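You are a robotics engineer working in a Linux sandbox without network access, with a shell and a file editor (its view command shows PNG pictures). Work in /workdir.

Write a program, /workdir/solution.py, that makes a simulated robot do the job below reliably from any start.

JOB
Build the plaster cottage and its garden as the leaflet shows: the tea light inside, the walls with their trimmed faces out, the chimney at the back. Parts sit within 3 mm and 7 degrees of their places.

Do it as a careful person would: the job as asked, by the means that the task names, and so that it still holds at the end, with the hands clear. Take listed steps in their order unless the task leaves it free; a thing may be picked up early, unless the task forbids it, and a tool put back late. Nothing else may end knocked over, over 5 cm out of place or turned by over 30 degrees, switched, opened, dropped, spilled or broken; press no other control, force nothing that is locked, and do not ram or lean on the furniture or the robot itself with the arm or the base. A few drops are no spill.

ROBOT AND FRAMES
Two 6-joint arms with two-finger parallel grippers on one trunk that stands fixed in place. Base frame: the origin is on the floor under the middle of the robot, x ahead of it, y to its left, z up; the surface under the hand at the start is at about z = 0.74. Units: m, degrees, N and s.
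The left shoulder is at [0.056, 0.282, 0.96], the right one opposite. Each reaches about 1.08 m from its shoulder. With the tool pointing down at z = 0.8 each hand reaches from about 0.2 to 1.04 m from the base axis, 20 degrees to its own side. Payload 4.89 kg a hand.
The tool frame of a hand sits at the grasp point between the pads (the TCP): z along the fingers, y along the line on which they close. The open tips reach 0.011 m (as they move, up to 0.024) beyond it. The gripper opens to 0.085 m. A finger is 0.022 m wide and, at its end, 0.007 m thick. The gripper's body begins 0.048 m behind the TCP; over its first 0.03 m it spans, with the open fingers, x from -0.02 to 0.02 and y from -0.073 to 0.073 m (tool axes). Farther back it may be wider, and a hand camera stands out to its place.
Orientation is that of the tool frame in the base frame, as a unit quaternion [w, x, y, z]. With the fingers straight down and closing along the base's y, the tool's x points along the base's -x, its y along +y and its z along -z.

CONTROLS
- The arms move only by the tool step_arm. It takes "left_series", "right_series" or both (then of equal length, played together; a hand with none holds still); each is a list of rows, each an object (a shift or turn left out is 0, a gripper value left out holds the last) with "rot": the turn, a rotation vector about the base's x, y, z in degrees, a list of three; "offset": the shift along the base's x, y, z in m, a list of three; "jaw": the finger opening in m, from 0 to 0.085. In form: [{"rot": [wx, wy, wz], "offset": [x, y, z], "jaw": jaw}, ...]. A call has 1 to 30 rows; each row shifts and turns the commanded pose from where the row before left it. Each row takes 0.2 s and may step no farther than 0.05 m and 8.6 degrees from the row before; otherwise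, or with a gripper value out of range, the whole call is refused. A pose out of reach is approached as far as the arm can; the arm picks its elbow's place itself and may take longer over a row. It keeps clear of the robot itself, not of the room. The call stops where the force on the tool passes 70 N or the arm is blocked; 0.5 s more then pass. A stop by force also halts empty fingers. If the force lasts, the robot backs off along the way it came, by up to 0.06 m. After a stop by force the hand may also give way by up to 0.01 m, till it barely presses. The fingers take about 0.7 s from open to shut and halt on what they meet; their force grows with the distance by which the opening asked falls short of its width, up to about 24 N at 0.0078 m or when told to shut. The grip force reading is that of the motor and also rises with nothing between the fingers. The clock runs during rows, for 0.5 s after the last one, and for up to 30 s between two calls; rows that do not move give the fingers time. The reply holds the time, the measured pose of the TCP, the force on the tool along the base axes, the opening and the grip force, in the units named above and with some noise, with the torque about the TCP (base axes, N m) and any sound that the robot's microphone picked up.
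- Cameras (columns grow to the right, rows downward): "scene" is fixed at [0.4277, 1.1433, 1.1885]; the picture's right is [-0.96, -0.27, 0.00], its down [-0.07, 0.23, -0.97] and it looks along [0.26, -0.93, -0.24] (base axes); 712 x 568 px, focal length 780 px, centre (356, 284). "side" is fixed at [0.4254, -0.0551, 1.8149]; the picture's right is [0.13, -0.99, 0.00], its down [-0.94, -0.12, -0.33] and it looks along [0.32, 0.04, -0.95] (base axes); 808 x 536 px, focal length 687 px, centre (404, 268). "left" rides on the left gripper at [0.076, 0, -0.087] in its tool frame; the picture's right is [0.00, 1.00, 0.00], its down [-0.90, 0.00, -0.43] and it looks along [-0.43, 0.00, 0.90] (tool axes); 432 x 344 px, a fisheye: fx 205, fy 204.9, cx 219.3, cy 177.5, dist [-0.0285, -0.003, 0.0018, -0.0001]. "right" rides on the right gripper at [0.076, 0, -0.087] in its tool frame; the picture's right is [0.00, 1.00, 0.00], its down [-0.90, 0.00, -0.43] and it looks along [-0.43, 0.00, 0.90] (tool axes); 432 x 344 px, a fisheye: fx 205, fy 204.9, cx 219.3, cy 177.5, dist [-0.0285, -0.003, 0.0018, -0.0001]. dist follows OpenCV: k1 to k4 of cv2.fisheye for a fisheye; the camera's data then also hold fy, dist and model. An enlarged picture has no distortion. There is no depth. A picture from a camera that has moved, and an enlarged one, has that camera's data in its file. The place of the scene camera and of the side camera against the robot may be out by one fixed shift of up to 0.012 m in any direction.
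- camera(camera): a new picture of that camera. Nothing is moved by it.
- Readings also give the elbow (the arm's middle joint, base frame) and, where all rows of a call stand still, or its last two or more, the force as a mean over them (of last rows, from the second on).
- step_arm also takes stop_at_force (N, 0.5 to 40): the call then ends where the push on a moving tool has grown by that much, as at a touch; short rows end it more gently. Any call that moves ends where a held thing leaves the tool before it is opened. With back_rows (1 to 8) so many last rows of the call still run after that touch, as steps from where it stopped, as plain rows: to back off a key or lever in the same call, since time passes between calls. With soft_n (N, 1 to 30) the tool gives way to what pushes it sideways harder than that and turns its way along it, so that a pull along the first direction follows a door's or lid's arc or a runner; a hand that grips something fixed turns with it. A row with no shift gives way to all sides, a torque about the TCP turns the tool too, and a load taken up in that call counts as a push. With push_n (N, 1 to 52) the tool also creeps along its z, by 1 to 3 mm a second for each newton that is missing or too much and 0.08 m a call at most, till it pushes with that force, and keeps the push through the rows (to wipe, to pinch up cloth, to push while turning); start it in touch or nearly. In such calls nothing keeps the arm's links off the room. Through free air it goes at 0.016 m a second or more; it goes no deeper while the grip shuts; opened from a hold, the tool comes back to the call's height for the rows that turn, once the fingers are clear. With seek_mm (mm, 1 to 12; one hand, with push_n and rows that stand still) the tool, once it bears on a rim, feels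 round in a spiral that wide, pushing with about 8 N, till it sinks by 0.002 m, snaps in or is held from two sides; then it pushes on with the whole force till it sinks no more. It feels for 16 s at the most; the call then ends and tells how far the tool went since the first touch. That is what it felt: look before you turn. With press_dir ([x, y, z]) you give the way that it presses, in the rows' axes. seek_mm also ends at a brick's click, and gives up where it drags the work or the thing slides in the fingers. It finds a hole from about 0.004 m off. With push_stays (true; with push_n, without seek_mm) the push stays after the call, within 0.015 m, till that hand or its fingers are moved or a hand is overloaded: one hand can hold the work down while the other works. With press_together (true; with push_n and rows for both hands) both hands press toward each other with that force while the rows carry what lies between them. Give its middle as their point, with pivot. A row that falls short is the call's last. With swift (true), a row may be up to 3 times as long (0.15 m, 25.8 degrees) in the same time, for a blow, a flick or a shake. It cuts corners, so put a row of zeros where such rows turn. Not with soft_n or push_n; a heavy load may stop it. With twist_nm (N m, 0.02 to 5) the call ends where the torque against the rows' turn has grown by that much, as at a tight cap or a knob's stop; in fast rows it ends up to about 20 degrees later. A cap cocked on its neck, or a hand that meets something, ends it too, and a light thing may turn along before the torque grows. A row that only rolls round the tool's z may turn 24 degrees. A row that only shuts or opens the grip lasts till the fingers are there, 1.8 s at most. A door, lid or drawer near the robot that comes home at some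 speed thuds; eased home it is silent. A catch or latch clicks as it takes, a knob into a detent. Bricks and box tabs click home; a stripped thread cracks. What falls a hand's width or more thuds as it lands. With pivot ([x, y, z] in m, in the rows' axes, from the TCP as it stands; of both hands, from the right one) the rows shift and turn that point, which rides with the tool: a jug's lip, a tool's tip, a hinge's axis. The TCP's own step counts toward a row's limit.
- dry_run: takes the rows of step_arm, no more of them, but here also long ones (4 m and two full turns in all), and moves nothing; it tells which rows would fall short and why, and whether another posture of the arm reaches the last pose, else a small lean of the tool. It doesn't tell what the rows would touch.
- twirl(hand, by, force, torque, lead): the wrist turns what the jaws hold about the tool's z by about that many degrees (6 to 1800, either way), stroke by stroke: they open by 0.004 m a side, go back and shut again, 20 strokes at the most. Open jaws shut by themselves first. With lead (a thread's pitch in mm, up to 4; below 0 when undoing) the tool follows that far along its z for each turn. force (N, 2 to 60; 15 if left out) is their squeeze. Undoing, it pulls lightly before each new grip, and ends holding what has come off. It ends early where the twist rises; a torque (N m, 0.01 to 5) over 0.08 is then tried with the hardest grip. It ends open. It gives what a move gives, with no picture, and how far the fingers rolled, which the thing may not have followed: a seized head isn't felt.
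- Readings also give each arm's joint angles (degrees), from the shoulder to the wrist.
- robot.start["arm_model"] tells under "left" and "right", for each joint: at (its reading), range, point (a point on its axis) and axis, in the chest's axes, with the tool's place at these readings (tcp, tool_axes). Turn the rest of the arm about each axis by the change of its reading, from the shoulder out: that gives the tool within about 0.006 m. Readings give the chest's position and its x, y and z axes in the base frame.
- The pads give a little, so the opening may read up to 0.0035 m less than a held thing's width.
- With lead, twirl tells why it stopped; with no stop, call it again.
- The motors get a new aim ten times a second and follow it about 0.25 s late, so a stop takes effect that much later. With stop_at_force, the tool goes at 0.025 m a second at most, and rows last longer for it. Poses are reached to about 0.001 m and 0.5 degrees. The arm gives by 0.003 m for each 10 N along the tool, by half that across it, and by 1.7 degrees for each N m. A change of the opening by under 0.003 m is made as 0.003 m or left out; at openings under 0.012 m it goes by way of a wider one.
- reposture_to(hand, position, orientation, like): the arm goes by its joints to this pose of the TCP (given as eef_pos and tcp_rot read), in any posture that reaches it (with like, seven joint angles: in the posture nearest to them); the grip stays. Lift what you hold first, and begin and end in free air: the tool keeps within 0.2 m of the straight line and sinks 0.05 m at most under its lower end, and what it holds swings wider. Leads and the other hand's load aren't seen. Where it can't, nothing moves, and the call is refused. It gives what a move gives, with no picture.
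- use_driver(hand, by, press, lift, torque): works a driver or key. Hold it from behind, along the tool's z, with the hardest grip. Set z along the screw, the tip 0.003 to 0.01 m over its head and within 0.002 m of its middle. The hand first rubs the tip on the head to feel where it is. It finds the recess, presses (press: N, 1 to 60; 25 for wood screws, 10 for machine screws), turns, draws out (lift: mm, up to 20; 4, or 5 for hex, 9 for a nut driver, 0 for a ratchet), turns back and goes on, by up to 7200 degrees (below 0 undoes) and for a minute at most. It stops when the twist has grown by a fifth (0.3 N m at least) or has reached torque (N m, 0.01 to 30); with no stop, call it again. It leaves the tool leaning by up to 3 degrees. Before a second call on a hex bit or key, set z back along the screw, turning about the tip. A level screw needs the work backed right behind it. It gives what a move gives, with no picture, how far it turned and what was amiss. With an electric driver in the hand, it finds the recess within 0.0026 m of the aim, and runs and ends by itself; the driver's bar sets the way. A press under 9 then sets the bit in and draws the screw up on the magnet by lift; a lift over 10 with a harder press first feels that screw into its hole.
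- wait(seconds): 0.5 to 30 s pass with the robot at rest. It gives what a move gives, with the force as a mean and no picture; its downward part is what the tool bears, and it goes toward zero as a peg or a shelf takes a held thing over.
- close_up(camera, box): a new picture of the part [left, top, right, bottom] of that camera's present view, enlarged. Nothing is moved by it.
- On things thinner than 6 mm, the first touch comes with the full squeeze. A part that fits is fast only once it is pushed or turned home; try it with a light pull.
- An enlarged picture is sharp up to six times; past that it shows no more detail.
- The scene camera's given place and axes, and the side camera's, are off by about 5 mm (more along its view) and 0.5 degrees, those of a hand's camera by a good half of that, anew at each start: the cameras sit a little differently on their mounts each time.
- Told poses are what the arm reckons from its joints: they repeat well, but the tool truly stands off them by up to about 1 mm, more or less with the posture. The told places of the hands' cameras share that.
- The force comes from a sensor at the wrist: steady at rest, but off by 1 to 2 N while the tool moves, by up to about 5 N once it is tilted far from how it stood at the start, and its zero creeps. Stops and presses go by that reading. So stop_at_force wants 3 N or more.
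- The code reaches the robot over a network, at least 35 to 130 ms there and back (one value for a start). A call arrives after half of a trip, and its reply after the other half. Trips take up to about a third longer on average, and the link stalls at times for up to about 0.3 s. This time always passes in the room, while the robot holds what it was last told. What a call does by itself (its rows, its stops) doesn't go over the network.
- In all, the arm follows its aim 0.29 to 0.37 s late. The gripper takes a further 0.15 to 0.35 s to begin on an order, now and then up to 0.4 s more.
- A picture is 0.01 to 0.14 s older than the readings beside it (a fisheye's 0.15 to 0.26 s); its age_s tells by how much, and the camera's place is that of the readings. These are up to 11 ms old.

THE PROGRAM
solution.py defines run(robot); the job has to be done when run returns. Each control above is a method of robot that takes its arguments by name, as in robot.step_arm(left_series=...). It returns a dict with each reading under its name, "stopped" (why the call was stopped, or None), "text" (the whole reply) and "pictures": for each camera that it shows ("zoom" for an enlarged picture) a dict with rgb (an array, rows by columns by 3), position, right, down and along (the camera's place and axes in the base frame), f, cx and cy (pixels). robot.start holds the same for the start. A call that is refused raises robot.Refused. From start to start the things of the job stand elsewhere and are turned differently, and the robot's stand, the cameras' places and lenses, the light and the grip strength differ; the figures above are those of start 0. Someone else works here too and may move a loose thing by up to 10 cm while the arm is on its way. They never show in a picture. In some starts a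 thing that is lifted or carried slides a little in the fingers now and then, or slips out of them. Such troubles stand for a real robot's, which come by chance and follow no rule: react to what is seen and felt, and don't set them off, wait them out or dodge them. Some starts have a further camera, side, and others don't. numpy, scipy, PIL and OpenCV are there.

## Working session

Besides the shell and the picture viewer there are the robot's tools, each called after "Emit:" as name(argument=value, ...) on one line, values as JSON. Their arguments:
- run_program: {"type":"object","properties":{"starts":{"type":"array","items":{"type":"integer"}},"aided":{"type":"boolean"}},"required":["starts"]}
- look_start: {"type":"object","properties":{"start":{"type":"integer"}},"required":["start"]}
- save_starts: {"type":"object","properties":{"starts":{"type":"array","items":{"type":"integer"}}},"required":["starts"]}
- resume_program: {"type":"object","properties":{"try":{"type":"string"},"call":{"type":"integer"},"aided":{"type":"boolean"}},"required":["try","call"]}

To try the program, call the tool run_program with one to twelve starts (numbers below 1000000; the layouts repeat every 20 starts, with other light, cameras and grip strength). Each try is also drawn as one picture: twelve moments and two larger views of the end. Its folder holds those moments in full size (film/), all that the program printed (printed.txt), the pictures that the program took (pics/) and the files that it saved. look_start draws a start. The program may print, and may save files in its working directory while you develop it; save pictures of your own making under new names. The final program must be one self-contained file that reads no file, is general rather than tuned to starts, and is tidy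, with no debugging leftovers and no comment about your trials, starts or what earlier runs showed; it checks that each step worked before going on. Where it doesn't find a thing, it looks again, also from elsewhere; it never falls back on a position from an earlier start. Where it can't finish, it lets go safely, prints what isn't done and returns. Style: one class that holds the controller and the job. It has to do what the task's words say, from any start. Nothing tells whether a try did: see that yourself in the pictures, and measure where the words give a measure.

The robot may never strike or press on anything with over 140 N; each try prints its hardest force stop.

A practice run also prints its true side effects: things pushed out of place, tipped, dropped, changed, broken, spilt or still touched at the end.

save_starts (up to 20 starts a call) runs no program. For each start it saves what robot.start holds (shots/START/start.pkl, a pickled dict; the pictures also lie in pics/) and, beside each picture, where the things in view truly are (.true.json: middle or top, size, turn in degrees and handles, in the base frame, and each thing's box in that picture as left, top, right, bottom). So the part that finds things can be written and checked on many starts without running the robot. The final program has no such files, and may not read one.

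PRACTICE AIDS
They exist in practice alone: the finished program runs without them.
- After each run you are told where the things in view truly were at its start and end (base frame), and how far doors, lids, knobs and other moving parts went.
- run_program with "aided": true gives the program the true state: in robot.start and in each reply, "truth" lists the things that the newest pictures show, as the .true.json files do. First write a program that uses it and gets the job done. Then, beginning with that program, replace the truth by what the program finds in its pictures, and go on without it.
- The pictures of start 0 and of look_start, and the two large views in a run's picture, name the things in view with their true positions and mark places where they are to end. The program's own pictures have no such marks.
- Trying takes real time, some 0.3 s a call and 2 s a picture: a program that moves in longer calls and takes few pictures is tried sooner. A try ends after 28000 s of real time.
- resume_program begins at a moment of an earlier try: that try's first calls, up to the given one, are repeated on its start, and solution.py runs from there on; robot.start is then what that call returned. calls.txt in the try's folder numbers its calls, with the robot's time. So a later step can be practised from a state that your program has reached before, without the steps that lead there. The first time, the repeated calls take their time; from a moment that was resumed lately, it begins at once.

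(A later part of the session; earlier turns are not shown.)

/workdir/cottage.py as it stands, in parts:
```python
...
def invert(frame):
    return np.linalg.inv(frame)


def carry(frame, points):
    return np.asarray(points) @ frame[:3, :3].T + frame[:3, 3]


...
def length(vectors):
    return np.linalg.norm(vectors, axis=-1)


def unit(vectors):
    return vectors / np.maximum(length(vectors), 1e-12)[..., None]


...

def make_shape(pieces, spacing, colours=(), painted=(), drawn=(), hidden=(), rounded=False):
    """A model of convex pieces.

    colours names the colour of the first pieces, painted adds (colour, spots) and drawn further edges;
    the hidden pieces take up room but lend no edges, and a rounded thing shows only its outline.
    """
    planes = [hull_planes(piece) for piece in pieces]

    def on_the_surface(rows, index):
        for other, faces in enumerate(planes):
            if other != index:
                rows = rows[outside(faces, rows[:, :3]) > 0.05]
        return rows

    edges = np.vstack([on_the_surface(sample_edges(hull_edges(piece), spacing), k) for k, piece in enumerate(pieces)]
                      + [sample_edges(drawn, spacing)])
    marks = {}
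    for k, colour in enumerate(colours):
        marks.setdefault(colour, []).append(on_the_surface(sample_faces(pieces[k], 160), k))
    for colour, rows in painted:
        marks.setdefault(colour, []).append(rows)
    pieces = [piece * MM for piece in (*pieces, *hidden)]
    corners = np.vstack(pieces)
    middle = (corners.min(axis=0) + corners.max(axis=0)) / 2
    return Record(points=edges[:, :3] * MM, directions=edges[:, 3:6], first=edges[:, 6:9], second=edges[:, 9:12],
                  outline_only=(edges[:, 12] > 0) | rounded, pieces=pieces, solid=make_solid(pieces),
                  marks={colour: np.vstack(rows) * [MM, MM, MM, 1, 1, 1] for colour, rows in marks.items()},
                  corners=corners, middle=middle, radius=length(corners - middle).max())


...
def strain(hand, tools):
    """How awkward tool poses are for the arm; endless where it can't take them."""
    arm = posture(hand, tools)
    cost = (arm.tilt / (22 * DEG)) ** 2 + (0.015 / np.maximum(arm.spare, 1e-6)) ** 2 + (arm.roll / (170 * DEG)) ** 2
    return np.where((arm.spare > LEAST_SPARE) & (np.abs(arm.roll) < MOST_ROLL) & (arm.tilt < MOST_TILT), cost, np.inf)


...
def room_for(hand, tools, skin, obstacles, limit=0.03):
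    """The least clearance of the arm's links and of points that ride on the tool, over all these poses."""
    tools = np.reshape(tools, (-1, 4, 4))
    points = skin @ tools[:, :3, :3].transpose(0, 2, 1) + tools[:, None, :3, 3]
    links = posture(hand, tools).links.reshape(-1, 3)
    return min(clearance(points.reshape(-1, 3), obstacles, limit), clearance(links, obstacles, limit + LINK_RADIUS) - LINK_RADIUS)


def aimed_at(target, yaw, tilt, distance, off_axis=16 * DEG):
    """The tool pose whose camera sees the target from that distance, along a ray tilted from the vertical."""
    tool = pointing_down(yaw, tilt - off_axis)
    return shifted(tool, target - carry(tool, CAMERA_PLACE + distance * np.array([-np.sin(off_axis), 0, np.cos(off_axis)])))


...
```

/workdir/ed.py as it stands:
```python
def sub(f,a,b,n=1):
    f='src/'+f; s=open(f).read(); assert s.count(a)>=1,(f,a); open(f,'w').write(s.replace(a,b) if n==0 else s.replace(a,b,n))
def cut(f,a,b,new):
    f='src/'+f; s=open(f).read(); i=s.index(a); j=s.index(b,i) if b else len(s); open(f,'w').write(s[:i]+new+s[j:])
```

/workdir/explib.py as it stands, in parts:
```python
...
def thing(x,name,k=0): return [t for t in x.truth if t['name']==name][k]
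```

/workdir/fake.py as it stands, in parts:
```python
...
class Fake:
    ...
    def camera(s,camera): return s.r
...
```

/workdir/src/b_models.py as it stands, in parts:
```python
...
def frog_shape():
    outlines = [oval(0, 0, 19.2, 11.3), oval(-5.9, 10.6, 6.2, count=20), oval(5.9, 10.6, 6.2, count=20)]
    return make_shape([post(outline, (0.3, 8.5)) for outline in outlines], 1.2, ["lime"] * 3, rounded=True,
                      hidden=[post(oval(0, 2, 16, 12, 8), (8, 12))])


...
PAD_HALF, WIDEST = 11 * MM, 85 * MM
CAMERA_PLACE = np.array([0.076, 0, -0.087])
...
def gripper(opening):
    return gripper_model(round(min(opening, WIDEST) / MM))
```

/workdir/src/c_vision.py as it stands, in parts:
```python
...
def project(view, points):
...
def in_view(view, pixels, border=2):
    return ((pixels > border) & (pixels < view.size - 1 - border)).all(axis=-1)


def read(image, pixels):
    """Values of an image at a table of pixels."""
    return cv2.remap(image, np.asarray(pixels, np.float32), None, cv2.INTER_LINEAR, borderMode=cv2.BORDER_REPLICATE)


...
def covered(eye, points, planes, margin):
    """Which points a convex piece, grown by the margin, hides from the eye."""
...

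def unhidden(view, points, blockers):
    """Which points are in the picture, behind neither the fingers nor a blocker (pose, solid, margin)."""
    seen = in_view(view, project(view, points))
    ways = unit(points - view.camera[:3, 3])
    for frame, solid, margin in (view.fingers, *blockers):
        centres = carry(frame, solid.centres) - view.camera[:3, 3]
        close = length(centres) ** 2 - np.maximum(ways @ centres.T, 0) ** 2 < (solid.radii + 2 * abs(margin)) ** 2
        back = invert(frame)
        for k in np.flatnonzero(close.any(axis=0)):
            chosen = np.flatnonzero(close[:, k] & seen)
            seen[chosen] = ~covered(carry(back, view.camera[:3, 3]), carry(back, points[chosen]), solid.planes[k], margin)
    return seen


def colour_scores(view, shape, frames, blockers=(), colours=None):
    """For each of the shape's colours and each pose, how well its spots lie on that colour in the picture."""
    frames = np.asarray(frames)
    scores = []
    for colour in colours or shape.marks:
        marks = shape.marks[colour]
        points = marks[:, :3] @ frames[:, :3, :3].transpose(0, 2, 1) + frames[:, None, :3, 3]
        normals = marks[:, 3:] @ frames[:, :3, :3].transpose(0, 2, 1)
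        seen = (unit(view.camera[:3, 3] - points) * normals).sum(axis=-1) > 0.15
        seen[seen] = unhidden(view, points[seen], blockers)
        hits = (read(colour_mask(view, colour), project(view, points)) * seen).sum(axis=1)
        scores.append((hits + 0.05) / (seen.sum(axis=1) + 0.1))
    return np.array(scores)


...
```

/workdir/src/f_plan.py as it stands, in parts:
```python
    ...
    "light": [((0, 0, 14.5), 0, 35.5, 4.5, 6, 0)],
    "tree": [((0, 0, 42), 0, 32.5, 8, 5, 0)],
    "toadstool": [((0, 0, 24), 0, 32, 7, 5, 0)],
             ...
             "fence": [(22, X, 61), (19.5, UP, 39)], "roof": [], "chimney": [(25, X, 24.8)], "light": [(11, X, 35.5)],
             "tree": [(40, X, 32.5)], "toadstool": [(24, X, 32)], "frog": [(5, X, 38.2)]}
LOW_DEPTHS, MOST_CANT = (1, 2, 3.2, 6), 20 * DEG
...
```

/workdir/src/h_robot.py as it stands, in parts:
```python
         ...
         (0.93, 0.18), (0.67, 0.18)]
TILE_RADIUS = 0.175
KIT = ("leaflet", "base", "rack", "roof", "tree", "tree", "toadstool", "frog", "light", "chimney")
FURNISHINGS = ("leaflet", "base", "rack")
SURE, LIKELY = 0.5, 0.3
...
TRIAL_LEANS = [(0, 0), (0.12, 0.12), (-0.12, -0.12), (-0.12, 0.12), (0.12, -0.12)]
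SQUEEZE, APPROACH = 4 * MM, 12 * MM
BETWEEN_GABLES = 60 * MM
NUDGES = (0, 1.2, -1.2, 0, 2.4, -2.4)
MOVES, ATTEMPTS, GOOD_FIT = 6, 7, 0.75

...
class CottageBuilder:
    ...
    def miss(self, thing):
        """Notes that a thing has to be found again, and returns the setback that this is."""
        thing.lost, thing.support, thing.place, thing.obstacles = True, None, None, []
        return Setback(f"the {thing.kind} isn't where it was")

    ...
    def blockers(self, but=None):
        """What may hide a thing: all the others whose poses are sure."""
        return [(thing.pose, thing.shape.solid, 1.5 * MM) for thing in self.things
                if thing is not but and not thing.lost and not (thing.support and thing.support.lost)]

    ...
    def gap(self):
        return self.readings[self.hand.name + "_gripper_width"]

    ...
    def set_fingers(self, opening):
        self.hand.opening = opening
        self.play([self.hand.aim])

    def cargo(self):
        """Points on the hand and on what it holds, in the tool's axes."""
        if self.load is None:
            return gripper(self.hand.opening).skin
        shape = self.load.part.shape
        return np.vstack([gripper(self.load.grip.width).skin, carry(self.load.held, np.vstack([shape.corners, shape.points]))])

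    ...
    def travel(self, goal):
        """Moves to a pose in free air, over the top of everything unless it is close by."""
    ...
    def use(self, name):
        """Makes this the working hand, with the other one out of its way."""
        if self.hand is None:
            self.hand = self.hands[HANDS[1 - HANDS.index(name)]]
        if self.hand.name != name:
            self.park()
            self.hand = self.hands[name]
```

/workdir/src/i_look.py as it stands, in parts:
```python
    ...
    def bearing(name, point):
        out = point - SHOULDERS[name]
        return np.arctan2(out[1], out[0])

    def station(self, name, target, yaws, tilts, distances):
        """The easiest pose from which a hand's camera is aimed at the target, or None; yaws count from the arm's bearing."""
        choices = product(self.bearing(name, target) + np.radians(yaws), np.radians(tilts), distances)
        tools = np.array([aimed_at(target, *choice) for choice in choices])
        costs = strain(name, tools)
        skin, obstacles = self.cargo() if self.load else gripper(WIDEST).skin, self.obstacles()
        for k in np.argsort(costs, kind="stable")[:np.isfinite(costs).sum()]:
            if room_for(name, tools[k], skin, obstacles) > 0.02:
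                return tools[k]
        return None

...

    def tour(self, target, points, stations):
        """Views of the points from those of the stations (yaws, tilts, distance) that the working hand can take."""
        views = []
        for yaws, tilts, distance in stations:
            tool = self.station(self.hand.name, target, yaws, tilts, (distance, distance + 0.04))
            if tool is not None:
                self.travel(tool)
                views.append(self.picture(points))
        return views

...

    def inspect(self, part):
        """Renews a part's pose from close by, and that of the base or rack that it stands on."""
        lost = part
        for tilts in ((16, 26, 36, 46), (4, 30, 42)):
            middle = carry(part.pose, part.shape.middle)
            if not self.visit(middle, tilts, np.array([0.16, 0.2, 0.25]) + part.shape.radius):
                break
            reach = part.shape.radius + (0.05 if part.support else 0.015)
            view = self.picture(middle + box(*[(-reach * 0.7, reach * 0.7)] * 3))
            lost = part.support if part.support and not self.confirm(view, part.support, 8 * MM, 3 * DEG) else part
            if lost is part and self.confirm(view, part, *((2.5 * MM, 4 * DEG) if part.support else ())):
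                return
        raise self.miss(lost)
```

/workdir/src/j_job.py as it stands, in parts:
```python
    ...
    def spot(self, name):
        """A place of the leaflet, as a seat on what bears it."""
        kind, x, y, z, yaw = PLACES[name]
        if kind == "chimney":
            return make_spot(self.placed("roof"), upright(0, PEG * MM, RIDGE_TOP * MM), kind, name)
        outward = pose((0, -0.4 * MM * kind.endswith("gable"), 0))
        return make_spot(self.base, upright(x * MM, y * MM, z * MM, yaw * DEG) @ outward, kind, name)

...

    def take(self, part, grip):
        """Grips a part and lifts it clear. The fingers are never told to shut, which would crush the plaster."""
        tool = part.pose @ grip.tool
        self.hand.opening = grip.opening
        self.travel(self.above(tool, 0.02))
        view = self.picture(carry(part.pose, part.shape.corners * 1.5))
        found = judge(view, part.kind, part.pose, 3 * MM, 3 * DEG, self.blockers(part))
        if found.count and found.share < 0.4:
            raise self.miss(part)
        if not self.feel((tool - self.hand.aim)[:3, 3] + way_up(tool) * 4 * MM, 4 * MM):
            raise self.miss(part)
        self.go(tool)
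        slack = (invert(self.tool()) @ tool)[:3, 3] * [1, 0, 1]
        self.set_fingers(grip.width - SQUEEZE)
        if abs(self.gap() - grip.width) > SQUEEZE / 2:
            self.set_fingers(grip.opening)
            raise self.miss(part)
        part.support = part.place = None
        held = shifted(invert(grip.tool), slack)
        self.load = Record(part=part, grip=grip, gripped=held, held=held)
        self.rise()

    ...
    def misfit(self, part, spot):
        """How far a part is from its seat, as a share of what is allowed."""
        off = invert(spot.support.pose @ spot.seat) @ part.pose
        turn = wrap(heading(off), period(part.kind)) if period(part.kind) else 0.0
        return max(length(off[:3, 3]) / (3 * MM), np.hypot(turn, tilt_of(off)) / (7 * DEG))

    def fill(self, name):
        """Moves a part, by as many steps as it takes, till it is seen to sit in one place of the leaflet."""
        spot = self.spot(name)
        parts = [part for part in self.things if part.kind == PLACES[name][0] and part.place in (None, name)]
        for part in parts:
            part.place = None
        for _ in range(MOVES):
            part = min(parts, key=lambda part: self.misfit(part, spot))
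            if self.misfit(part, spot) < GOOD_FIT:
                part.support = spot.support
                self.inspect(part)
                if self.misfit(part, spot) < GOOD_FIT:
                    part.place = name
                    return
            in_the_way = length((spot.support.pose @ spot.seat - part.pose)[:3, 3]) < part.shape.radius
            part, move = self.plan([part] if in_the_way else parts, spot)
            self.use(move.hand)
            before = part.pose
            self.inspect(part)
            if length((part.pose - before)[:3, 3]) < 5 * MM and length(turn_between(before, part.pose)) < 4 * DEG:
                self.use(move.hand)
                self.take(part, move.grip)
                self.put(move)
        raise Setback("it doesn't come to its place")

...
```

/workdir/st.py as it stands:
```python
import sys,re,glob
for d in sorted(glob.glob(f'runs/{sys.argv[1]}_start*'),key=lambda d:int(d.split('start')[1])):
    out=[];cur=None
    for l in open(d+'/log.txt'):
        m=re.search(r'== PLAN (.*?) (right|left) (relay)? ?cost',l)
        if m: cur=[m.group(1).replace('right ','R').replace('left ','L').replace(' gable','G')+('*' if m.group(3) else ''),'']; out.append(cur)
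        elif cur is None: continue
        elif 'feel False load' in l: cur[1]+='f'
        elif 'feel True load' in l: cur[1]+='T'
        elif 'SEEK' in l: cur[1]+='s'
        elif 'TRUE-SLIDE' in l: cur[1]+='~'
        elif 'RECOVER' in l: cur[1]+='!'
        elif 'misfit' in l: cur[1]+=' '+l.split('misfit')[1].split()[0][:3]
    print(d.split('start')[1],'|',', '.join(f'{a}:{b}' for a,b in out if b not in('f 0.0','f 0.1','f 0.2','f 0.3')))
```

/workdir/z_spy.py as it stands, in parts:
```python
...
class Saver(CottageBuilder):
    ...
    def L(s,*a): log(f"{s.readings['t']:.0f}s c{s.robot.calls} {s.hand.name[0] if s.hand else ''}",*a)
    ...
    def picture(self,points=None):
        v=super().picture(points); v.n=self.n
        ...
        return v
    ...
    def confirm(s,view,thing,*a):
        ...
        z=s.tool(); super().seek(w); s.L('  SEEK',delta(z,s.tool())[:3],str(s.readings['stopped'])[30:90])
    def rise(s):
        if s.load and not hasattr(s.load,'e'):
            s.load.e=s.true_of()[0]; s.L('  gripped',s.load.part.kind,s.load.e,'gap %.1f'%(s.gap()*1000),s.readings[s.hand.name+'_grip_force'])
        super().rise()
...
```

```bash
cd /workdir && python3 - <<'EOF'
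from ed import *
sub('f_plan.py','[((0, 0, 42), 0, 32.5, 8, 5, 0)]','[((0, 0, 42), 0, 32, 8, 5, 0)]')
sub('f_plan.py','[(40, X, 32.5)]','[(40, X, 32)]')
sub('h_robot.py','SQUEEZE, APPROACH = 4 * MM, 12 * MM','GRAZE, SQUEEZE, FIRM, APPROACH = 0.6 * MM, 4 * MM, 22.0, 12 * MM')
sub('h_robot.py','MOVES, ATTEMPTS, GOOD_FIT = 6, 7, 0.75','MOVES, ATTEMPTS = 6, 7')
sub('j_job.py','''    def take(self, part, grip):
        """Grips a part and lifts it clear. The fingers are never told to shut, which would crush the plaster."""
''','''    def squeeze(self, width):
        """Touches a part before pressing it, since fingers that arrive at speed come close to cracking the plaster."""
        for _ in range(3):
            self.set_fingers(width - GRAZE)
            self.set_fingers(width - SQUEEZE)
            if self.readings[self.hand.name + "_grip_force"] < FIRM:
                break
            width = self.gap()

    def take(self, part, grip):
        """Grips a part and lifts it clear."""
''')
sub('j_job.py','        self.set_fingers(grip.width - SQUEEZE)\n','        self.squeeze(grip.width)\n')
cut('j_job.py','        for _ in range(MOVES):','            in_the_way','''        for moves in range(MOVES):
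            part = min(parts, key=lambda part: self.misfit(part, spot))
            if self.misfit(part, spot) < 2:
                part.support = spot.support
                self.inspect(part, FROM_ABOVE if part.kind == "frog" else FROM_ASIDE)
                if self.misfit(part, spot) < (0.5 + 0.08 * moves if part.kind == "frog" else 1):
                    part.place = name
                    return
''')
sub('j_job.py','''        """Moves a part, by as many steps as it takes, till it is seen to sit in one place of the leaflet."""
''','''        """Moves a part, by as many steps as it takes, till it is seen to sit in one place of the leaflet.

        A seat that guides its part can only leave it too high, which shows from aside; the frog has to be centred by eye.
        """
''')
sub('j_job.py','            self.inspect(part)\n','            self.inspect(part, FROM_ABOVE)\n')
sub('h_robot.py','TILE_RADIUS = 0.175\n','TILE_RADIUS = 0.175\nFROM_ABOVE, FROM_ASIDE, FROM_ELSEWHERE = (16, 26, 36, 46), (36, 44), (4, 22, 30, 42)\n')
cut('i_look.py','    def station(self','    def tour(','''    def station(self, name, target, yaws, tilts, distances, thing=None):
        """The easiest pose from which a hand's camera is aimed at the target, with little of the thing hidden; or None.

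        The yaws count from the arm's bearing.
        """
        choices = product(self.bearing(name, target) + np.radians(yaws), np.radians(tilts), distances)
        tools = np.array([aimed_at(target, *choice) for choice in choices])
        costs = strain(name, tools)
        for k in np.flatnonzero(np.isfinite(costs)) if thing else ():
            eye = carry(tools[k], CAMERA_PLACE)
            costs[k] += 8 * hidden(eye, carry(thing.pose, thing.shape.points[::8]), self.blockers(thing)).mean()
        skin, obstacles = self.cargo() if self.load else gripper(WIDEST).skin, self.obstacles()
        for k in np.argsort(costs, kind="stable")[:np.isfinite(costs).sum()]:
            if room_for(name, tools[k], skin, obstacles) > 0.02:
                return tools[k]
        return None

    def visit(self, target, tilts, distances, thing=None):
        """Aims the camera at the target, with the other hand if this one can't; False if neither can."""
        for name in sorted(HANDS, key=lambda name: name != self.hand.name)[:1 if self.load else 2]:
            tool = self.station(name, target, (0, 25, -25, 50, -50, 80, -80), tilts, distances, thing)
            if tool is not None:
                self.use(name)
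                if not self.load:
                    self.hand.opening = WIDEST
                self.travel(tool)
                return True
        return False

''')
cut('i_look.py','    def inspect(self',None,'''    def inspect(self, part, tilts):
        """Renews a part's pose from close by, and that of the base or rack that it stands on."""
        lost = part
        for tilts in (tilts, FROM_ELSEWHERE):
            middle = carry(part.pose, part.shape.middle)
            if self.visit(middle, tilts, np.array([0.16, 0.2, 0.25]) + part.shape.radius, part):
                reach = part.shape.radius + (0.05 if part.support else 0.015)
                view = self.picture(middle + box(*[(-reach * 0.7, reach * 0.7)] * 3))
                lost = part.support if part.support and not self.confirm(view, part.support, 8 * MM, 3 * DEG) else part
                if lost is part and self.confirm(view, part, *((2.5 * MM, 4 * DEG) if part.support else ())):
                    return
        raise self.miss(lost)
''')
cut('c_vision.py','def unhidden(','def colour_scores','''def hidden(eye, points, blockers):
    """Which points lie behind a blocker (pose, solid, margin)."""
    behind, ways = np.zeros(len(points), bool), unit(points - eye)
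    for frame, solid, margin in blockers:
        centres = carry(frame, solid.centres) - eye
        close = length(centres) ** 2 - np.maximum(ways @ centres.T, 0) ** 2 < (solid.radii + 2 * abs(margin)) ** 2
        back = invert(frame)
        for k in np.flatnonzero(close.any(axis=0)):
            chosen = np.flatnonzero(close[:, k] & ~behind)
            behind[chosen] = covered(carry(back, eye), carry(back, points[chosen]), solid.planes[k], margin)
    return behind


def unhidden(view, points, blockers):
    """Which points are in the picture, behind neither the fingers nor a blocker."""
    return in_view(view, project(view, points)) & ~hidden(view.camera[:3, 3], points, (view.fingers, *blockers))


''')
sub('b_models.py','drawn=(), hidden=(), rounded','drawn=(), unseen=(), rounded'.replace('unseen','bulk'))
sub('b_models.py','the hidden pieces take up room but lend no edges','the pieces in bulk take up room but lend no edges')
sub('b_models.py','(*pieces, *hidden)','(*pieces, *bulk)')
sub('b_models.py','hidden=[post','bulk=[post')
EOF
python3 - <<'EOF'
s=open('/workdir/z_spy.py').read()
s=s.replace("    def rise(s):","""    def set_fingers(s,o):
        super().set_fingers(o); s.fs=getattr(s,'fs',[])+['%.1f>%.1f/%.0f'%(o*1000,s.gap()*1000,s.readings[s.hand.name+'_grip_force'])]
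    def squeeze(s,w):
        s.fs=[]; super().squeeze(w); s.L('  squeeze',*s.fs)
    def rise(s):""")
open('/workdir/z_spy.py','w').write(s)
EOF
./mk.sh z_spy.py
```

```text
1883 solution.pyTraceback (most recent call last):
  File "<stdin>", line 100, in <module>
  File "/workdir/ed.py", line 2, in sub
    f='src/'+f; s=open(f).read(); assert s.count(a)>=1,(f,a); open(f,'w').write(s.replace(a,b) if n==0 else s.replace(a,b,n))
                                         ^^^^^^^^^^^^^
AssertionError: ('src/b_models.py', 'drawn=(), hidden=(), rounded')
```

Emit:
run_program(starts=[4,12,13,100,101,102,104,105], aided=true)

```text
start 4: the program ran to its end; ended at 622 s after 386 calls; force stops 0; side effects: none; picture: runs/027_start4/film.png
truly, at the start (base frame, m): garden base middle [0.836, -0.141, 0.748], turned -93.0 degrees; door gable middle [0.879, 0.207, 0.797], turned -105.0 degrees; heart gable middle [0.849, 0.099, 0.797], turned -105.0 degrees; window wall middle [0.816, 0.224, 0.776], turned -105.0 degrees; picket fence middle [0.753, 0.242, 0.768], turned -105.0 degrees; window wall middle [0.786, 0.116, 0.776], turned -105.0 degrees; picket fence middle [0.724, 0.134, 0.768], turned -105.0 degrees; cottage roof middle [0.749, -0.543, 0.78], turned 109.0 degrees; chimney middle [0.869, -0.319, 0.754], turned -176.0 degrees; battery tea light middle [0.651, 0.068, 0.758], turned -4.0 degrees; garden tree middle [0.68, -0.043, 0.772], turned -15.0 degrees; garden tree middle [0.811, -0.336, 0.772], turned 23.0 degrees; toadstool middle [0.68, -0.301, 0.758], turned -163.0 degrees; pond frog middle [0.856, -0.403, 0.746], turned 93.0 degrees; panel rack middle [0.801, 0.17, 0.748], turned -105.0 degrees; gift bow cast middle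 [0.677, 0.421, 0.746], turned -75.0 degrees
truly, at the end (base frame, m): garden base middle [0.836, -0.141, 0.748], turned -93.0 degrees; door gable middle [0.824, -0.141, 0.798], turned -92.0 degrees; heart gable middle [0.904, -0.145, 0.797], turned 89.0 degrees; window wall middle [0.863, -0.177, 0.776], turned -2.0 degrees; picket fence middle [0.764, -0.189, 0.768], turned -93.0 degrees; window wall middle [0.866, -0.107, 0.776], turned 178.0 degrees; picket fence middle [0.77, -0.086, 0.768], turned -93.0 degrees; cottage roof middle [0.864, -0.143, 0.835], turned -93.0 degrees; chimney middle [0.899, -0.145, 0.879], turned 178.0 degrees; battery tea light middle [0.865, -0.143, 0.765], turned -22.0 degrees; garden tree middle [0.892, -0.058, 0.78], turned 28.0 degrees; garden tree middle [0.885, -0.23, 0.78], turned 110.0 degrees; toadstool middle [0.818, -0.061, 0.766], turned 104.0 degrees; pond frog middle [0.813, -0.219, 0.758], turned -95.0 degrees; mini sanding block middle [0.61, 0.64, 0.748], turned -78.0 degrees
The cottage and its garden are built.

start 12: the program ran to its end; ended at 533 s after 290 calls; force stops 0; side effects: none; picture: runs/027_start12/film.png
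truly, at the start (base frame, m): garden base middle [0.825, -0.122, 0.748], turned -89.0 degrees; door gable middle [0.843, 0.224, 0.797], turned -70.0 degrees; heart gable middle [0.881, 0.118, 0.797], turned -70.0 degrees; window wall middle [0.782, 0.202, 0.776], turned -70.0 degrees; picket fence middle [0.721, 0.18, 0.768], turned -70.0 degrees; window wall middle [0.82, 0.097, 0.776], turned -70.0 degrees; picket fence middle [0.758, 0.075, 0.768], turned -70.0 degrees; cottage roof middle [0.986, -0.615, 0.78], turned 168.0 degrees; chimney middle [0.978, -0.432, 0.754], turned 175.0 degrees; battery tea light middle [0.671, -0.156, 0.758], turned 124.0 degrees; garden tree middle [0.88, -0.303, 0.772], turned -10.0 degrees; garden tree middle [0.901, -0.489, 0.772], turned -160.0 degrees; toadstool middle [0.956, -0.009, 0.758], turned 135.0 degrees; pond frog middle [0.848, -0.405, 0.746], turned 142.0 degrees; gift bow cast middle [0.727, 0.421, 0.746], turned -75.0 degrees; panel rack middle [0.801, 0.149, 0.748], turned -70.0 degrees
truly, at the end (base frame, m): garden base middle [0.826, -0.122, 0.748], turned -89.0 degrees; door gable middle [0.813, -0.122, 0.798], turned -88.0 degrees; heart gable middle [0.894, -0.121, 0.797], turned 91.0 degrees; window wall middle [0.853, -0.087, 0.776], turned -178.0 degrees; picket fence middle [0.721, 0.181, 0.768], turned -70.0 degrees; window wall middle [0.855, -0.157, 0.776], turned 1.0 degrees; picket fence middle [0.759, 0.075, 0.768], turned -70.0 degrees; cottage roof middle [0.989, -0.616, 0.78], turned 165.0 degrees; chimney middle [0.978, -0.432, 0.754], turned 175.0 degrees; battery tea light middle [0.854, -0.122, 0.765], turned 130.0 degrees; garden tree middle [0.88, -0.303, 0.772], turned -10.0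 degrees; garden tree middle [0.901, -0.489, 0.772], turned -160.0 degrees; toadstool middle [0.956, -0.009, 0.758], turned 135.0 degrees; pond frog middle [0.848, -0.405, 0.746], turned 142.0 degrees
left wall: no clear way for the hand
roof: the roof isn't where it was
roof: the roof isn't where it was
roof: the roof isn't where it was
roof: the roof isn't where it was
roof: the roof isn't where it was
roof: the roof isn't where it was
roof: the roof isn't where it was
Not done: roof, chimney, left tree, right tree, frog, toadstool, left fence, right fence

start 13: the program ran to its end; ended at 853 s after 530 calls; force stops 0; side effects: none; picture: runs/027_start13/film.png
truly, at the start (base frame, m): garden base middle [0.788, -0.072, 0.748], turned 118.0 degrees; door gable middle [0.733, 0.312, 0.797], turned -72.0 degrees; heart gable middle [0.768, 0.206, 0.797], turned -72.0 degrees; window wall middle [0.672, 0.292, 0.776], turned -72.0 degrees; picket fence middle [0.61, 0.272, 0.768], turned -72.0 degrees; window wall middle [0.707, 0.185, 0.776], turned -72.0 degrees; picket fence middle [0.645, 0.165, 0.768], turned -72.0 degrees; cottage roof middle [0.952, -0.312, 0.78], turned -160.0 degrees; chimney middle [0.778, -0.362, 0.754], turned -14.0 degrees; battery tea light middle [0.609, 0.011, 0.758], turned -51.0 degrees; garden tree middle [0.611, -0.272, 0.772], turned 170.0 degrees; garden tree middle [0.632, -0.349, 0.772], turned -79.0 degrees; toadstool middle [0.586, -0.17, 0.758], turned 50.0 degrees; pond frog middle [0.78, -0.256, 0.746], turned 63.0 degrees; panel rack middle [0.689, 0.239, 0.748], turned -72.0 degrees; gift bow cast middle [0.677, 0.521, 0.746], turned -75.0 degrees
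truly, at the end (base frame, m): garden base middle [0.791, -0.067, 0.748], turned 114.0 degrees; door gable middle [0.802, -0.062, 0.797], turned 114.0 degrees; heart gable middle [0.729, -0.095, 0.797], turned -65.0 degrees; window wall middle [0.751, -0.046, 0.776], turned -155.0 degrees; picket fence middle [0.833, 0.009, 0.768], turned 115.0 degrees; window wall middle [0.78, -0.11, 0.776], turned 25.0 degrees; picket fence middle [0.875, -0.085, 0.768], turned 115.0 degrees; cottage roof middle [0.767, -0.078, 0.835], turned 114.0 degrees; chimney middle [0.736, -0.092, 0.879], turned 24.0 degrees; battery tea light middle [0.765, -0.078, 0.765], turned -57.0 degrees; garden tree middle [0.779, -0.166, 0.78], turned -91.0 degrees; garden tree middle [0.708, -0.009, 0.78], turned -129.0 degrees; toadstool middle [0.844, -0.13, 0.766], turned 149.0 degrees; pond frog middle [0.776, 0.012, 0.758], turned 113.0 degrees
roof: the base isn't where it was
roof: the base or the rack can't be found
roof: the base or the rack can't be found
roof: the base or the rack can't be found
roof: the base or the rack can't be found
roof: the base or the rack can't be found
roof: the base or the rack can't be found
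Not done: roof

start 100: the program ran to its end; ended at 641 s after 409 calls; force stops 0; side effects: none; picture: runs/027_start100/film.png
truly, at the start (base frame, m): garden base middle [0.825, -0.091, 0.748], turned -87.0 degrees; door gable middle [0.822, 0.287, 0.797], turned -61.0 degrees; heart gable middle [0.875, 0.188, 0.797], turned -61.0 degrees; window wall middle [0.765, 0.256, 0.776], turned -61.0 degrees; picket fence middle [0.708, 0.224, 0.768], turned -61.0 degrees; window wall middle [0.818, 0.157, 0.776], turned -61.0 degrees; picket fence middle [0.761, 0.126, 0.768], turned -61.0 degrees; cottage roof middle [0.745, -0.31, 0.78], turned -84.0 degrees; chimney middle [0.971, -0.479, 0.754], turned 64.0 degrees; battery tea light middle [0.667, 0.021, 0.758], turned -141.0 degrees; garden tree middle [0.65, -0.17, 0.772], turned 34.0 degrees; garden tree middle [0.671, -0.455, 0.772], turned -132.0 degrees; toadstool middle [0.626, -0.246, 0.758], turned -36.0 degrees; pond frog middle [0.652, -0.059, 0.746], turned 97.0 degrees; panel rack middle [0.792, 0.206, 0.748], turned -61.0 degrees
truly, at the end (base frame, m): garden base middle [0.825, -0.091, 0.748], turned -88.0 degrees; door gable middle [0.813, -0.092, 0.797], turned -88.0 degrees; heart gable middle [0.893, -0.089, 0.797], turned 92.0 degrees; window wall middle [0.851, -0.055, 0.776], turned -178.0 degrees; picket fence middle [0.757, -0.147, 0.768], turned -88.0 degrees; window wall middle [0.855, -0.125, 0.776], turned 2.0 degrees; picket fence middle [0.752, -0.043, 0.768], turned -88.0 degrees; cottage roof middle [0.853, -0.09, 0.834], turned -88.0 degrees; chimney middle [0.888, -0.089, 0.878], turned 93.0 degrees; battery tea light middle [0.853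, -0.09, 0.765], turned -153.0 degrees; garden tree middle [0.88, -0.175, 0.78], turned 111.0 degrees; garden tree middle [0.873, -0.003, 0.78], turned -55.0 degrees; toadstool middle [0.799, -0.012, 0.766], turned -123.0 degrees; pond frog middle [0.808, -0.171, 0.758], turned -90.0 degrees
left wall: no clear way for the hand
The cottage and its garden are built.

start 101: the program ran to its end; ended at 536 s after 333 calls; force stops 0; side effects: none; picture: runs/027_start101/film.png
truly, at the start (base frame, m): garden base middle [0.868, -0.186, 0.748], turned 96.0 degrees; door gable middle [0.892, 0.119, 0.797], turned -95.0 degrees; heart gable middle [0.882, 0.007, 0.797], turned -95.0 degrees; window wall middle [0.827, 0.124, 0.776], turned -95.0 degrees; picket fence middle [0.762, 0.13, 0.768], turned -95.0 degrees; window wall middle [0.817, 0.013, 0.776], turned -95.0 degrees; picket fence middle [0.752, 0.019, 0.768], turned -95.0 degrees; cottage roof middle [0.876, -0.421, 0.78], turned 4.0 degrees; chimney middle [0.946, -0.525, 0.754], turned -87.0 degrees; battery tea light middle [0.712, -0.134, 0.758], turned -131.0 degrees; garden tree middle [0.734, -0.359, 0.772], turned -173.0 degrees; garden tree middle [0.763, -0.523, 0.772], turned 166.0 degrees; toadstool middle [0.682, -0.063, 0.758], turned -173.0 degrees; pond frog middle [0.725, -0.292, 0.746], turned 75.0 degrees; gift bow cast middle [0.727, 0.371, 0.746], turned -75.0 degrees; gift butterfly cast middle [0.727, 0.46, 0.746], turned -110.0 degrees
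truly, at the end (base frame, m): garden base middle [0.868, -0.186, 0.748], turned 96.0 degrees; door gable middle [0.88, -0.185, 0.797], turned 96.0 degrees; heart gable middle [0.8, -0.193, 0.797], turned -84.0 degrees; window wall middle [0.838, -0.154, 0.776], turned -174.0 degrees; picket fence middle [0.933, -0.128, 0.768], turned 96.0 degrees; window wall middle [0.844, -0.224, 0.776], turned 6.0 degrees; picket fence middle [0.943, -0.231, 0.768], turned 96.0 degrees; cottage roof middle [0.841, -0.189, 0.834], turned 96.0 degrees; chimney middle [0.807, -0.192, 0.878], turned -85.0 degrees; battery tea light middle [0.84, -0.189, 0.765], turned -141.0 degrees; garden tree middle [0.825, -0.277, 0.78], turned -92.0 degrees; garden tree middle [0.807, -0.107, 0.78], turned 111.0 degrees; toadstool middle [0.898, -0.264, 0.766], turned -92.0 degrees; pond frog middle [0.879, -0.106, 0.758], turned 93.0 degrees
The cottage and its garden are built.

start 102: the program ran to its end; ended at 619 s after 359 calls; force stops 0; side effects: none; picture: runs/027_start102/film.png
truly, at the start (base frame, m): garden base middle [0.756, -0.179, 0.748], turned -76.0 degrees; door gable middle [0.722, 0.157, 0.797], turned -80.0 degrees; heart gable middle [0.741, 0.047, 0.797], turned -80.0 degrees; window wall middle [0.658, 0.146, 0.776], turned -80.0 degrees; picket fence middle [0.594, 0.135, 0.768], turned -80.0 degrees; window wall middle [0.677, 0.036, 0.776], turned -80.0 degrees; picket fence middle [0.613, 0.024, 0.768], turned -80.0 degrees; cottage roof middle [0.687, -0.58, 0.78], turned 108.0 degrees; chimney middle [0.82, -0.482, 0.754], turned 11.0 degrees; battery tea light middle [0.595, -0.108, 0.758], turned -57.0 degrees; garden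 tree middle [0.886, -0.52, 0.772], turned 89.0 degrees; garden tree middle [0.939, -0.513, 0.772], turned 78.0 degrees; toadstool middle [0.894, -0.449, 0.758], turned -104.0 degrees; pond frog middle [0.598, -0.22, 0.746], turned -32.0 degrees; panel rack middle [0.668, 0.091, 0.748], turned -80.0 degrees; gift bow cast middle [0.677, 0.371, 0.746], turned -75.0 degrees
truly, at the end (base frame, m): garden base middle [0.754, -0.18, 0.748], turned -78.0 degrees; door gable middle [0.742, -0.182, 0.797], turned -78.0 degrees; heart gable middle [0.821, -0.165, 0.798], turned 103.0 degrees; window wall middle [0.774, -0.139, 0.776], turned -167.0 degrees; picket fence middle [0.675, -0.144, 0.768], turned -78.0 degrees; window wall middle [0.789, -0.208, 0.776], turned 12.0 degrees; picket fence middle [0.695, -0.241, 0.772], turned -77.0 degrees; cottage roof middle [0.782, -0.173, 0.835], turned -78.0 degrees; chimney middle [0.814, -0.166, 0.879], turned 12.0 degrees; battery tea light middle [0.782, -0.173, 0.765], turned -60.0 degrees; garden tree middle [0.787, -0.085, 0.78], turned 41.0 degrees; garden tree middle [0.824, -0.253, 0.78], turned -177.0 degrees; toadstool middle [0.716, -0.106, 0.766], turned -152.0 degrees; pond frog middle [0.752, -0.259, 0.758], turned -80.0 degrees; mini sanding block middle [0.61, 0.59, 0.748], turned -78.0 degrees
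The cottage and its garden are built.

start 104: the program ran to its end; ended at 687 s after 405 calls; force stops 0; side effects: none; picture: runs/027_start104/film.png
truly, at the start (base frame, m): garden base middle [0.836, -0.141, 0.748], turned -93.0 degrees; door gable middle [0.879, 0.207, 0.797], turned -105.0 degrees; heart gable middle [0.849, 0.099, 0.797], turned -105.0 degrees; window wall middle [0.816, 0.224, 0.776], turned -105.0 degrees; picket fence middle [0.753, 0.242, 0.768], turned -105.0 degrees; window wall middle [0.786, 0.116, 0.776], turned -105.0 degrees; picket fence middle [0.724, 0.134, 0.768], turned -105.0 degrees; cottage roof middle [0.749, -0.543, 0.78], turned 109.0 degrees; chimney middle [0.869, -0.319, 0.754], turned -176.0 degrees; battery tea light middle [0.651, 0.068, 0.758], turned -4.0 degrees; garden tree middle [0.68, -0.043, 0.772], turned -15.0 degrees; garden tree middle [0.811, -0.336, 0.772], turned 23.0 degrees; toadstool middle [0.68, -0.301, 0.758], turned -163.0 degrees; pond frog middle [0.856, -0.403, 0.746], turned 93.0 degrees; gift bow cast middle [0.677, 0.421, 0.746], turned -75.0 degrees; panel rack middle [0.801, 0.17, 0.748], turned -105.0 degrees
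truly, at the end (base frame, m): garden base middle [0.835, -0.143, 0.748], turned -94.0 degrees; door gable middle [0.823, -0.142, 0.798], turned -93.0 degrees; heart gable middle [0.903, -0.147, 0.798], turned 87.0 degrees; window wall middle [0.86, -0.179, 0.776], turned -4.0 degrees; picket fence middle [0.762, -0.19, 0.768], turned -94.0 degrees; window wall middle [0.865, -0.11, 0.776], turned 177.0 degrees; picket fence middle [0.769, -0.086, 0.768], turned -94.0 degrees; cottage roof middle [0.863, -0.144, 0.835], turned -94.0 degrees; chimney middle [0.896, -0.146, 0.879], turned 176.0 degrees; battery tea light middle [0.863, -0.145, 0.765], turned -24.0 degrees; garden tree middle [0.893, -0.061, 0.78], turned 26.0 degrees; garden tree middle [0.881, -0.233, 0.78], turned 93.0 degrees; toadstool middle [0.818, -0.061, 0.766], turned 103.0 degrees; pond frog middle [0.811, -0.22, 0.758], turned -96.0 degrees; mini sanding block middle [0.61, 0.64, 0.748], turned -78.0 degrees
left wall: the arm was stopped in row 5 (right hand): the held thing left the tool; the commanded pose is now the measured one
The cottage and its garden are built.

start 105: the program ran to its end; ended at 622 s after 382 calls; force stops 0; side effects: none; picture: runs/027_start105/film.png
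truly, at the start (base frame, m): garden base middle [0.875, -0.189, 0.748], turned -93.0 degrees; door gable middle [0.826, 0.136, 0.797], turned -84.0 degrees; heart gable middle [0.837, 0.025, 0.797], turned -84.0 degrees; window wall middle [0.761, 0.129, 0.776], turned -84.0 degrees; picket fence middle [0.696, 0.123, 0.768], turned -84.0 degrees; window wall middle [0.773, 0.018, 0.776], turned -84.0 degrees; picket fence middle [0.708, 0.011, 0.768], turned -84.0 degrees; cottage roof middle [0.829, -0.416, 0.78], turned 35.0 degrees; chimney middle [1.014, -0.517, 0.754], turned -43.0 degrees; battery tea light middle [0.735, -0.226, 0.758], turned -119.0 degrees; garden tree middle [0.863, -0.618, 0.772], turned -65.0 degrees; garden tree middle [0.613, -0.345, 0.772], turned -149.0 degrees; toadstool middle [0.676, -0.366, 0.758], turned -84.0 degrees; pond frog middle [0.646, -0.453, 0.746], turned 68.0 degrees; panel rack middle [0.767, 0.074, 0.748], turned -84.0 degrees; gift bow cast middle [0.727, 0.371, 0.746], turned -75.0 degrees
truly, at the end (base frame, m): garden base middle [0.876, -0.189, 0.748], turned -94.0 degrees; door gable middle [0.863, -0.189, 0.798], turned -94.0 degrees; heart gable middle [0.945, -0.194, 0.798], turned 87.0 degrees; window wall middle [0.901, -0.226, 0.776], turned -3.0 degrees; picket fence middle [0.809, -0.133, 0.768], turned -94.0 degrees; window wall middle [0.906, -0.155, 0.776], turned 176.0 degrees; picket fence middle [0.802, -0.236, 0.768], turned -94.0 degrees; cottage roof middle [0.904, -0.191, 0.835], turned -94.0 degrees; chimney middle [0.939, -0.193, 0.879], turned -4.0 degrees; battery tea light middle [0.904, -0.191, 0.765], turned -107.0 degrees; garden tree middle [0.922, -0.279, 0.78], turned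 37.0 degrees; garden tree middle [0.933, -0.107, 0.78], turned 87.0 degrees; toadstool middle [0.858, -0.108, 0.766], turned -162.0 degrees; pond frog middle [0.852, -0.265, 0.758], turned -96.0 degrees
The cottage and its garden are built.
```

```bash
cd /workdir && python3 - <<'EOF'
from ed import *
sub('a_geom.py','drawn=(), hidden=(), rounded','drawn=(), bulk=(), rounded')
sub('a_geom.py','the hidden pieces take up room but lend no edges','the pieces in bulk take up room but lend no edges')
sub('a_geom.py','(*pieces, *hidden)','(*pieces, *bulk)')
sub('b_models.py','hidden=[post','bulk=[post')
EOF
sed -i "s/        elif 'misfit' in l: .*/        elif 'misfit' in l and not cur[1].endswith('.'): cur[1]+=' '+l.split('misfit')[1].split()[0][1:4]+'.'/; s/if b not in.*$/if b[:2]!='f ' or b[3]>'4'))/" st.py; python3 st.py 027; for d in runs/027_start*; do echo ${d#*start} $(grep -h squeeze $d/log.txt | awk '{s=""; for(i=5;i<=NF;i++){split($i,a,"/"); s=s (i>5?",":"") a[2]} print s}'); done; sed -n '/PLAN right fence/,/misfit/p' runs/027_start102/log.txt | cut -c1-200; grep "fence" runs/027_start102/log.txt | tail -5| cut -c1-200
```

```text
4 | tea light:, backG:~f .19., frontG:~~fs .23., Lwall:fff .25., Rwall*:fs, Rwall:f .72., chimney:fs .42., Rtree:f .50.
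12 | backG*:f, frontG:fs .14., Lwall:~f! .30., roof*:!, roof*:!, roof*:!, roof*:!, roof*:!, roof*:!, roof*:
13 | tea light:fs .39., frontG:fs .26., Lwall:fs .05., Rwall:~fs .18., chimney:fs .37., Rtree:fs .15., toadstool:f .64., Lfence:fs .03.
100 | tea light:, backG*:f, frontG:fs .37., Lwall:f! .56., Rwall:fs .11., Lfence:fs .12., Rfence:fs .38.
101 | roof:f .51.
102 | backG:fs .05., frontG:fsf .68., Lwall:fs .12., Rwall:f .76., chimney:fs .40., Rtree:fs .53., Lfence:fs .17., Rfence:fs .50.
104 | tea light:, backG:~f .28., frontG:fs .12., Lwall:~!, Rwall*:f, Rwall:f .63., roof:~f .38., chimney:fs .52., toadstool:fs .33.
105 | tea light:~f .19., Lwall:fs .21., Rwall:fs .20., roof:~f .43., chimney:fs .18., frog:f .52., frog:f .63.
100 0,12 2,24,0,26,0,26 0,26,0,25,0,26 0,24,3,20 5,20 2,20 4,21 2,19 1,20 4,18 3,20 1,20 2,31,0,18 2,19
101 1,9 1,17 0,18 1,18 2,18 0,16 1,15 1,17 3,14 2,16 0,15 3,15 1,15
102 1,18 1,21 3,22 3,21 3,22 2,21 1,21 4,20 2,19 2,20 2,18 3,20 3,29,0,31,1,20
104 2,12 4,25,3,20 0,23,4,20 4,24,3,20 1,23,3,20 3,20 4,24,4,20 3,21 1,20 2,18 4,18 2,20 1,20 0,29,0,34,0,30 5,21
105 0,10 0,20 3,17 2,19 4,20 1,17 1,17 2,16 2,16 3,17 0,18 0,18 0,18 1,16 2,16
12 1,10 2,17 1,17 1,17 0,18 1,17 18,17 18,18 18,18 18,18 17,18 18,18 17,17
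13 1,15 2,19 3,20 1,21 0,25,2,19 3,19 1,19 2,19 1,17 0,18 2,18 3,31,0,17 0,34,1,21
4 1,14 2,18 1,18 0,18 0,18 4,18 1,17 3,17 1,18 1,18 1,16 0,17 19,19 4,22,0,23,0,24
542s c311 r == PLAN right fence right  cost 1.2 [13.  -0.  40.5 -0.  -0.  -0. ] w 8 at [614.4  24.9 748.    0.    0.  -79.5] cpu 0
544s c313 r v79 confirm rack  merit 0.87 share 0.88 n 438 d [1.  0.8 0.7] err [0.9 1.7 0. ] yaw 0.7 tilt 0
544s c313 r v79 confirm fence  merit 0.65 share 0.66 n 410 d [-1.8  0.9 -1.1] err [ 0.5  1.9 -0.4] yaw 0.1 tilt 0
547s c315 r v80 hover fence share 0.90 merit 0.89 n 247 [-0.9  0.9  0. ] err [ 0.5  1.9 -0.4] yaw 0.1 tilt 0
550s c316 r   feel True  [ 0.3 -0.3  0.4  0.   0.1  0. ] [ 0.5  0.3 -0.4]
560s c323 r   squeeze 7.4>8.1/3 4.0>8.1/29 7.5>8.5/0 4.1>8.1/31 7.5>8.1/1 4.1>8.1/20
560s c323 r   gripped fence [-2.  -0.1  0.3] gap 8.1 20.1
564s c326 r v81   in hand fence centre [-2.5  3.6] foot -2.8 turn 1.0 true [-1.1  0.2  0.7] tilt 0
564s c326 r v81 confirm base  merit 0.83 share 0.84 n 266 d [-0.8  2.5 -0.7] err [0.  3.3 0. ] yaw -0.1 tilt 0
566s c328 r v82   in hand fence centre [-1.5  2.7] foot -1.7 turn 0.4 true [-1.6  0.1  0.1] tilt 1
566s c328 r v82 confirm base  merit 0.62 share 0.93 n 125 d [-0.5 -0.9  0. ] err [-0.4  2.3  0. ] yaw -0.0 tilt 0
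567s c329 r   line 1 [ 0.1 -0.2  0.3] [-0.1  0.2  0.1] spare 259
570s c330 r   feel False load [ 0.2  0.1 16.4 -0.   0.1  0.1] [0.5 0.1 0.7]
587s c331 r   SEEK [-4.1  1.2 -7.8] 
599s c340 r v83 confirm base  merit 0.31 share 0.87 n 449 d [-1.9 -3.6 -1.1] err [0.6 0.7 0. ] yaw -0.1 tilt 0
599s c340 r v83 confirm fence  merit 0.32 share 0.35 n 440 d [0.1 1.5 0.1] err [ 1.9 -2.  -4.4] yaw -1.0 tilt 12
599s c340 r misfit 0.50 right fence [-1.4  0.4  0.   0.   0.   0.1]
611s c354 r v90 confirm fence  merit 0.74 share 0.76 n 441 d [ 0.2  0.2 -0.1] err [ 1.2  1.3 -0.4] yaw 0.1 tilt 0
611s c354 r misfit 0.27 left fence [-0.3  0.7  0.   0.   0.  -0.4]
611s c354 r misfit 0.50 right fence [-1.4  0.4  0.   0.   0.   0.1]
613s c356 r v91 confirm fence  merit 0.33 share 0.36 n 442 d [0.3 0.4 0.3] err [ 2.5 -2.  -4.4] yaw -0.8 tilt 12
613s c356 r misfit 0.63 right fence [-1.7  0.8 -0.   0.   0.   0.4]
```

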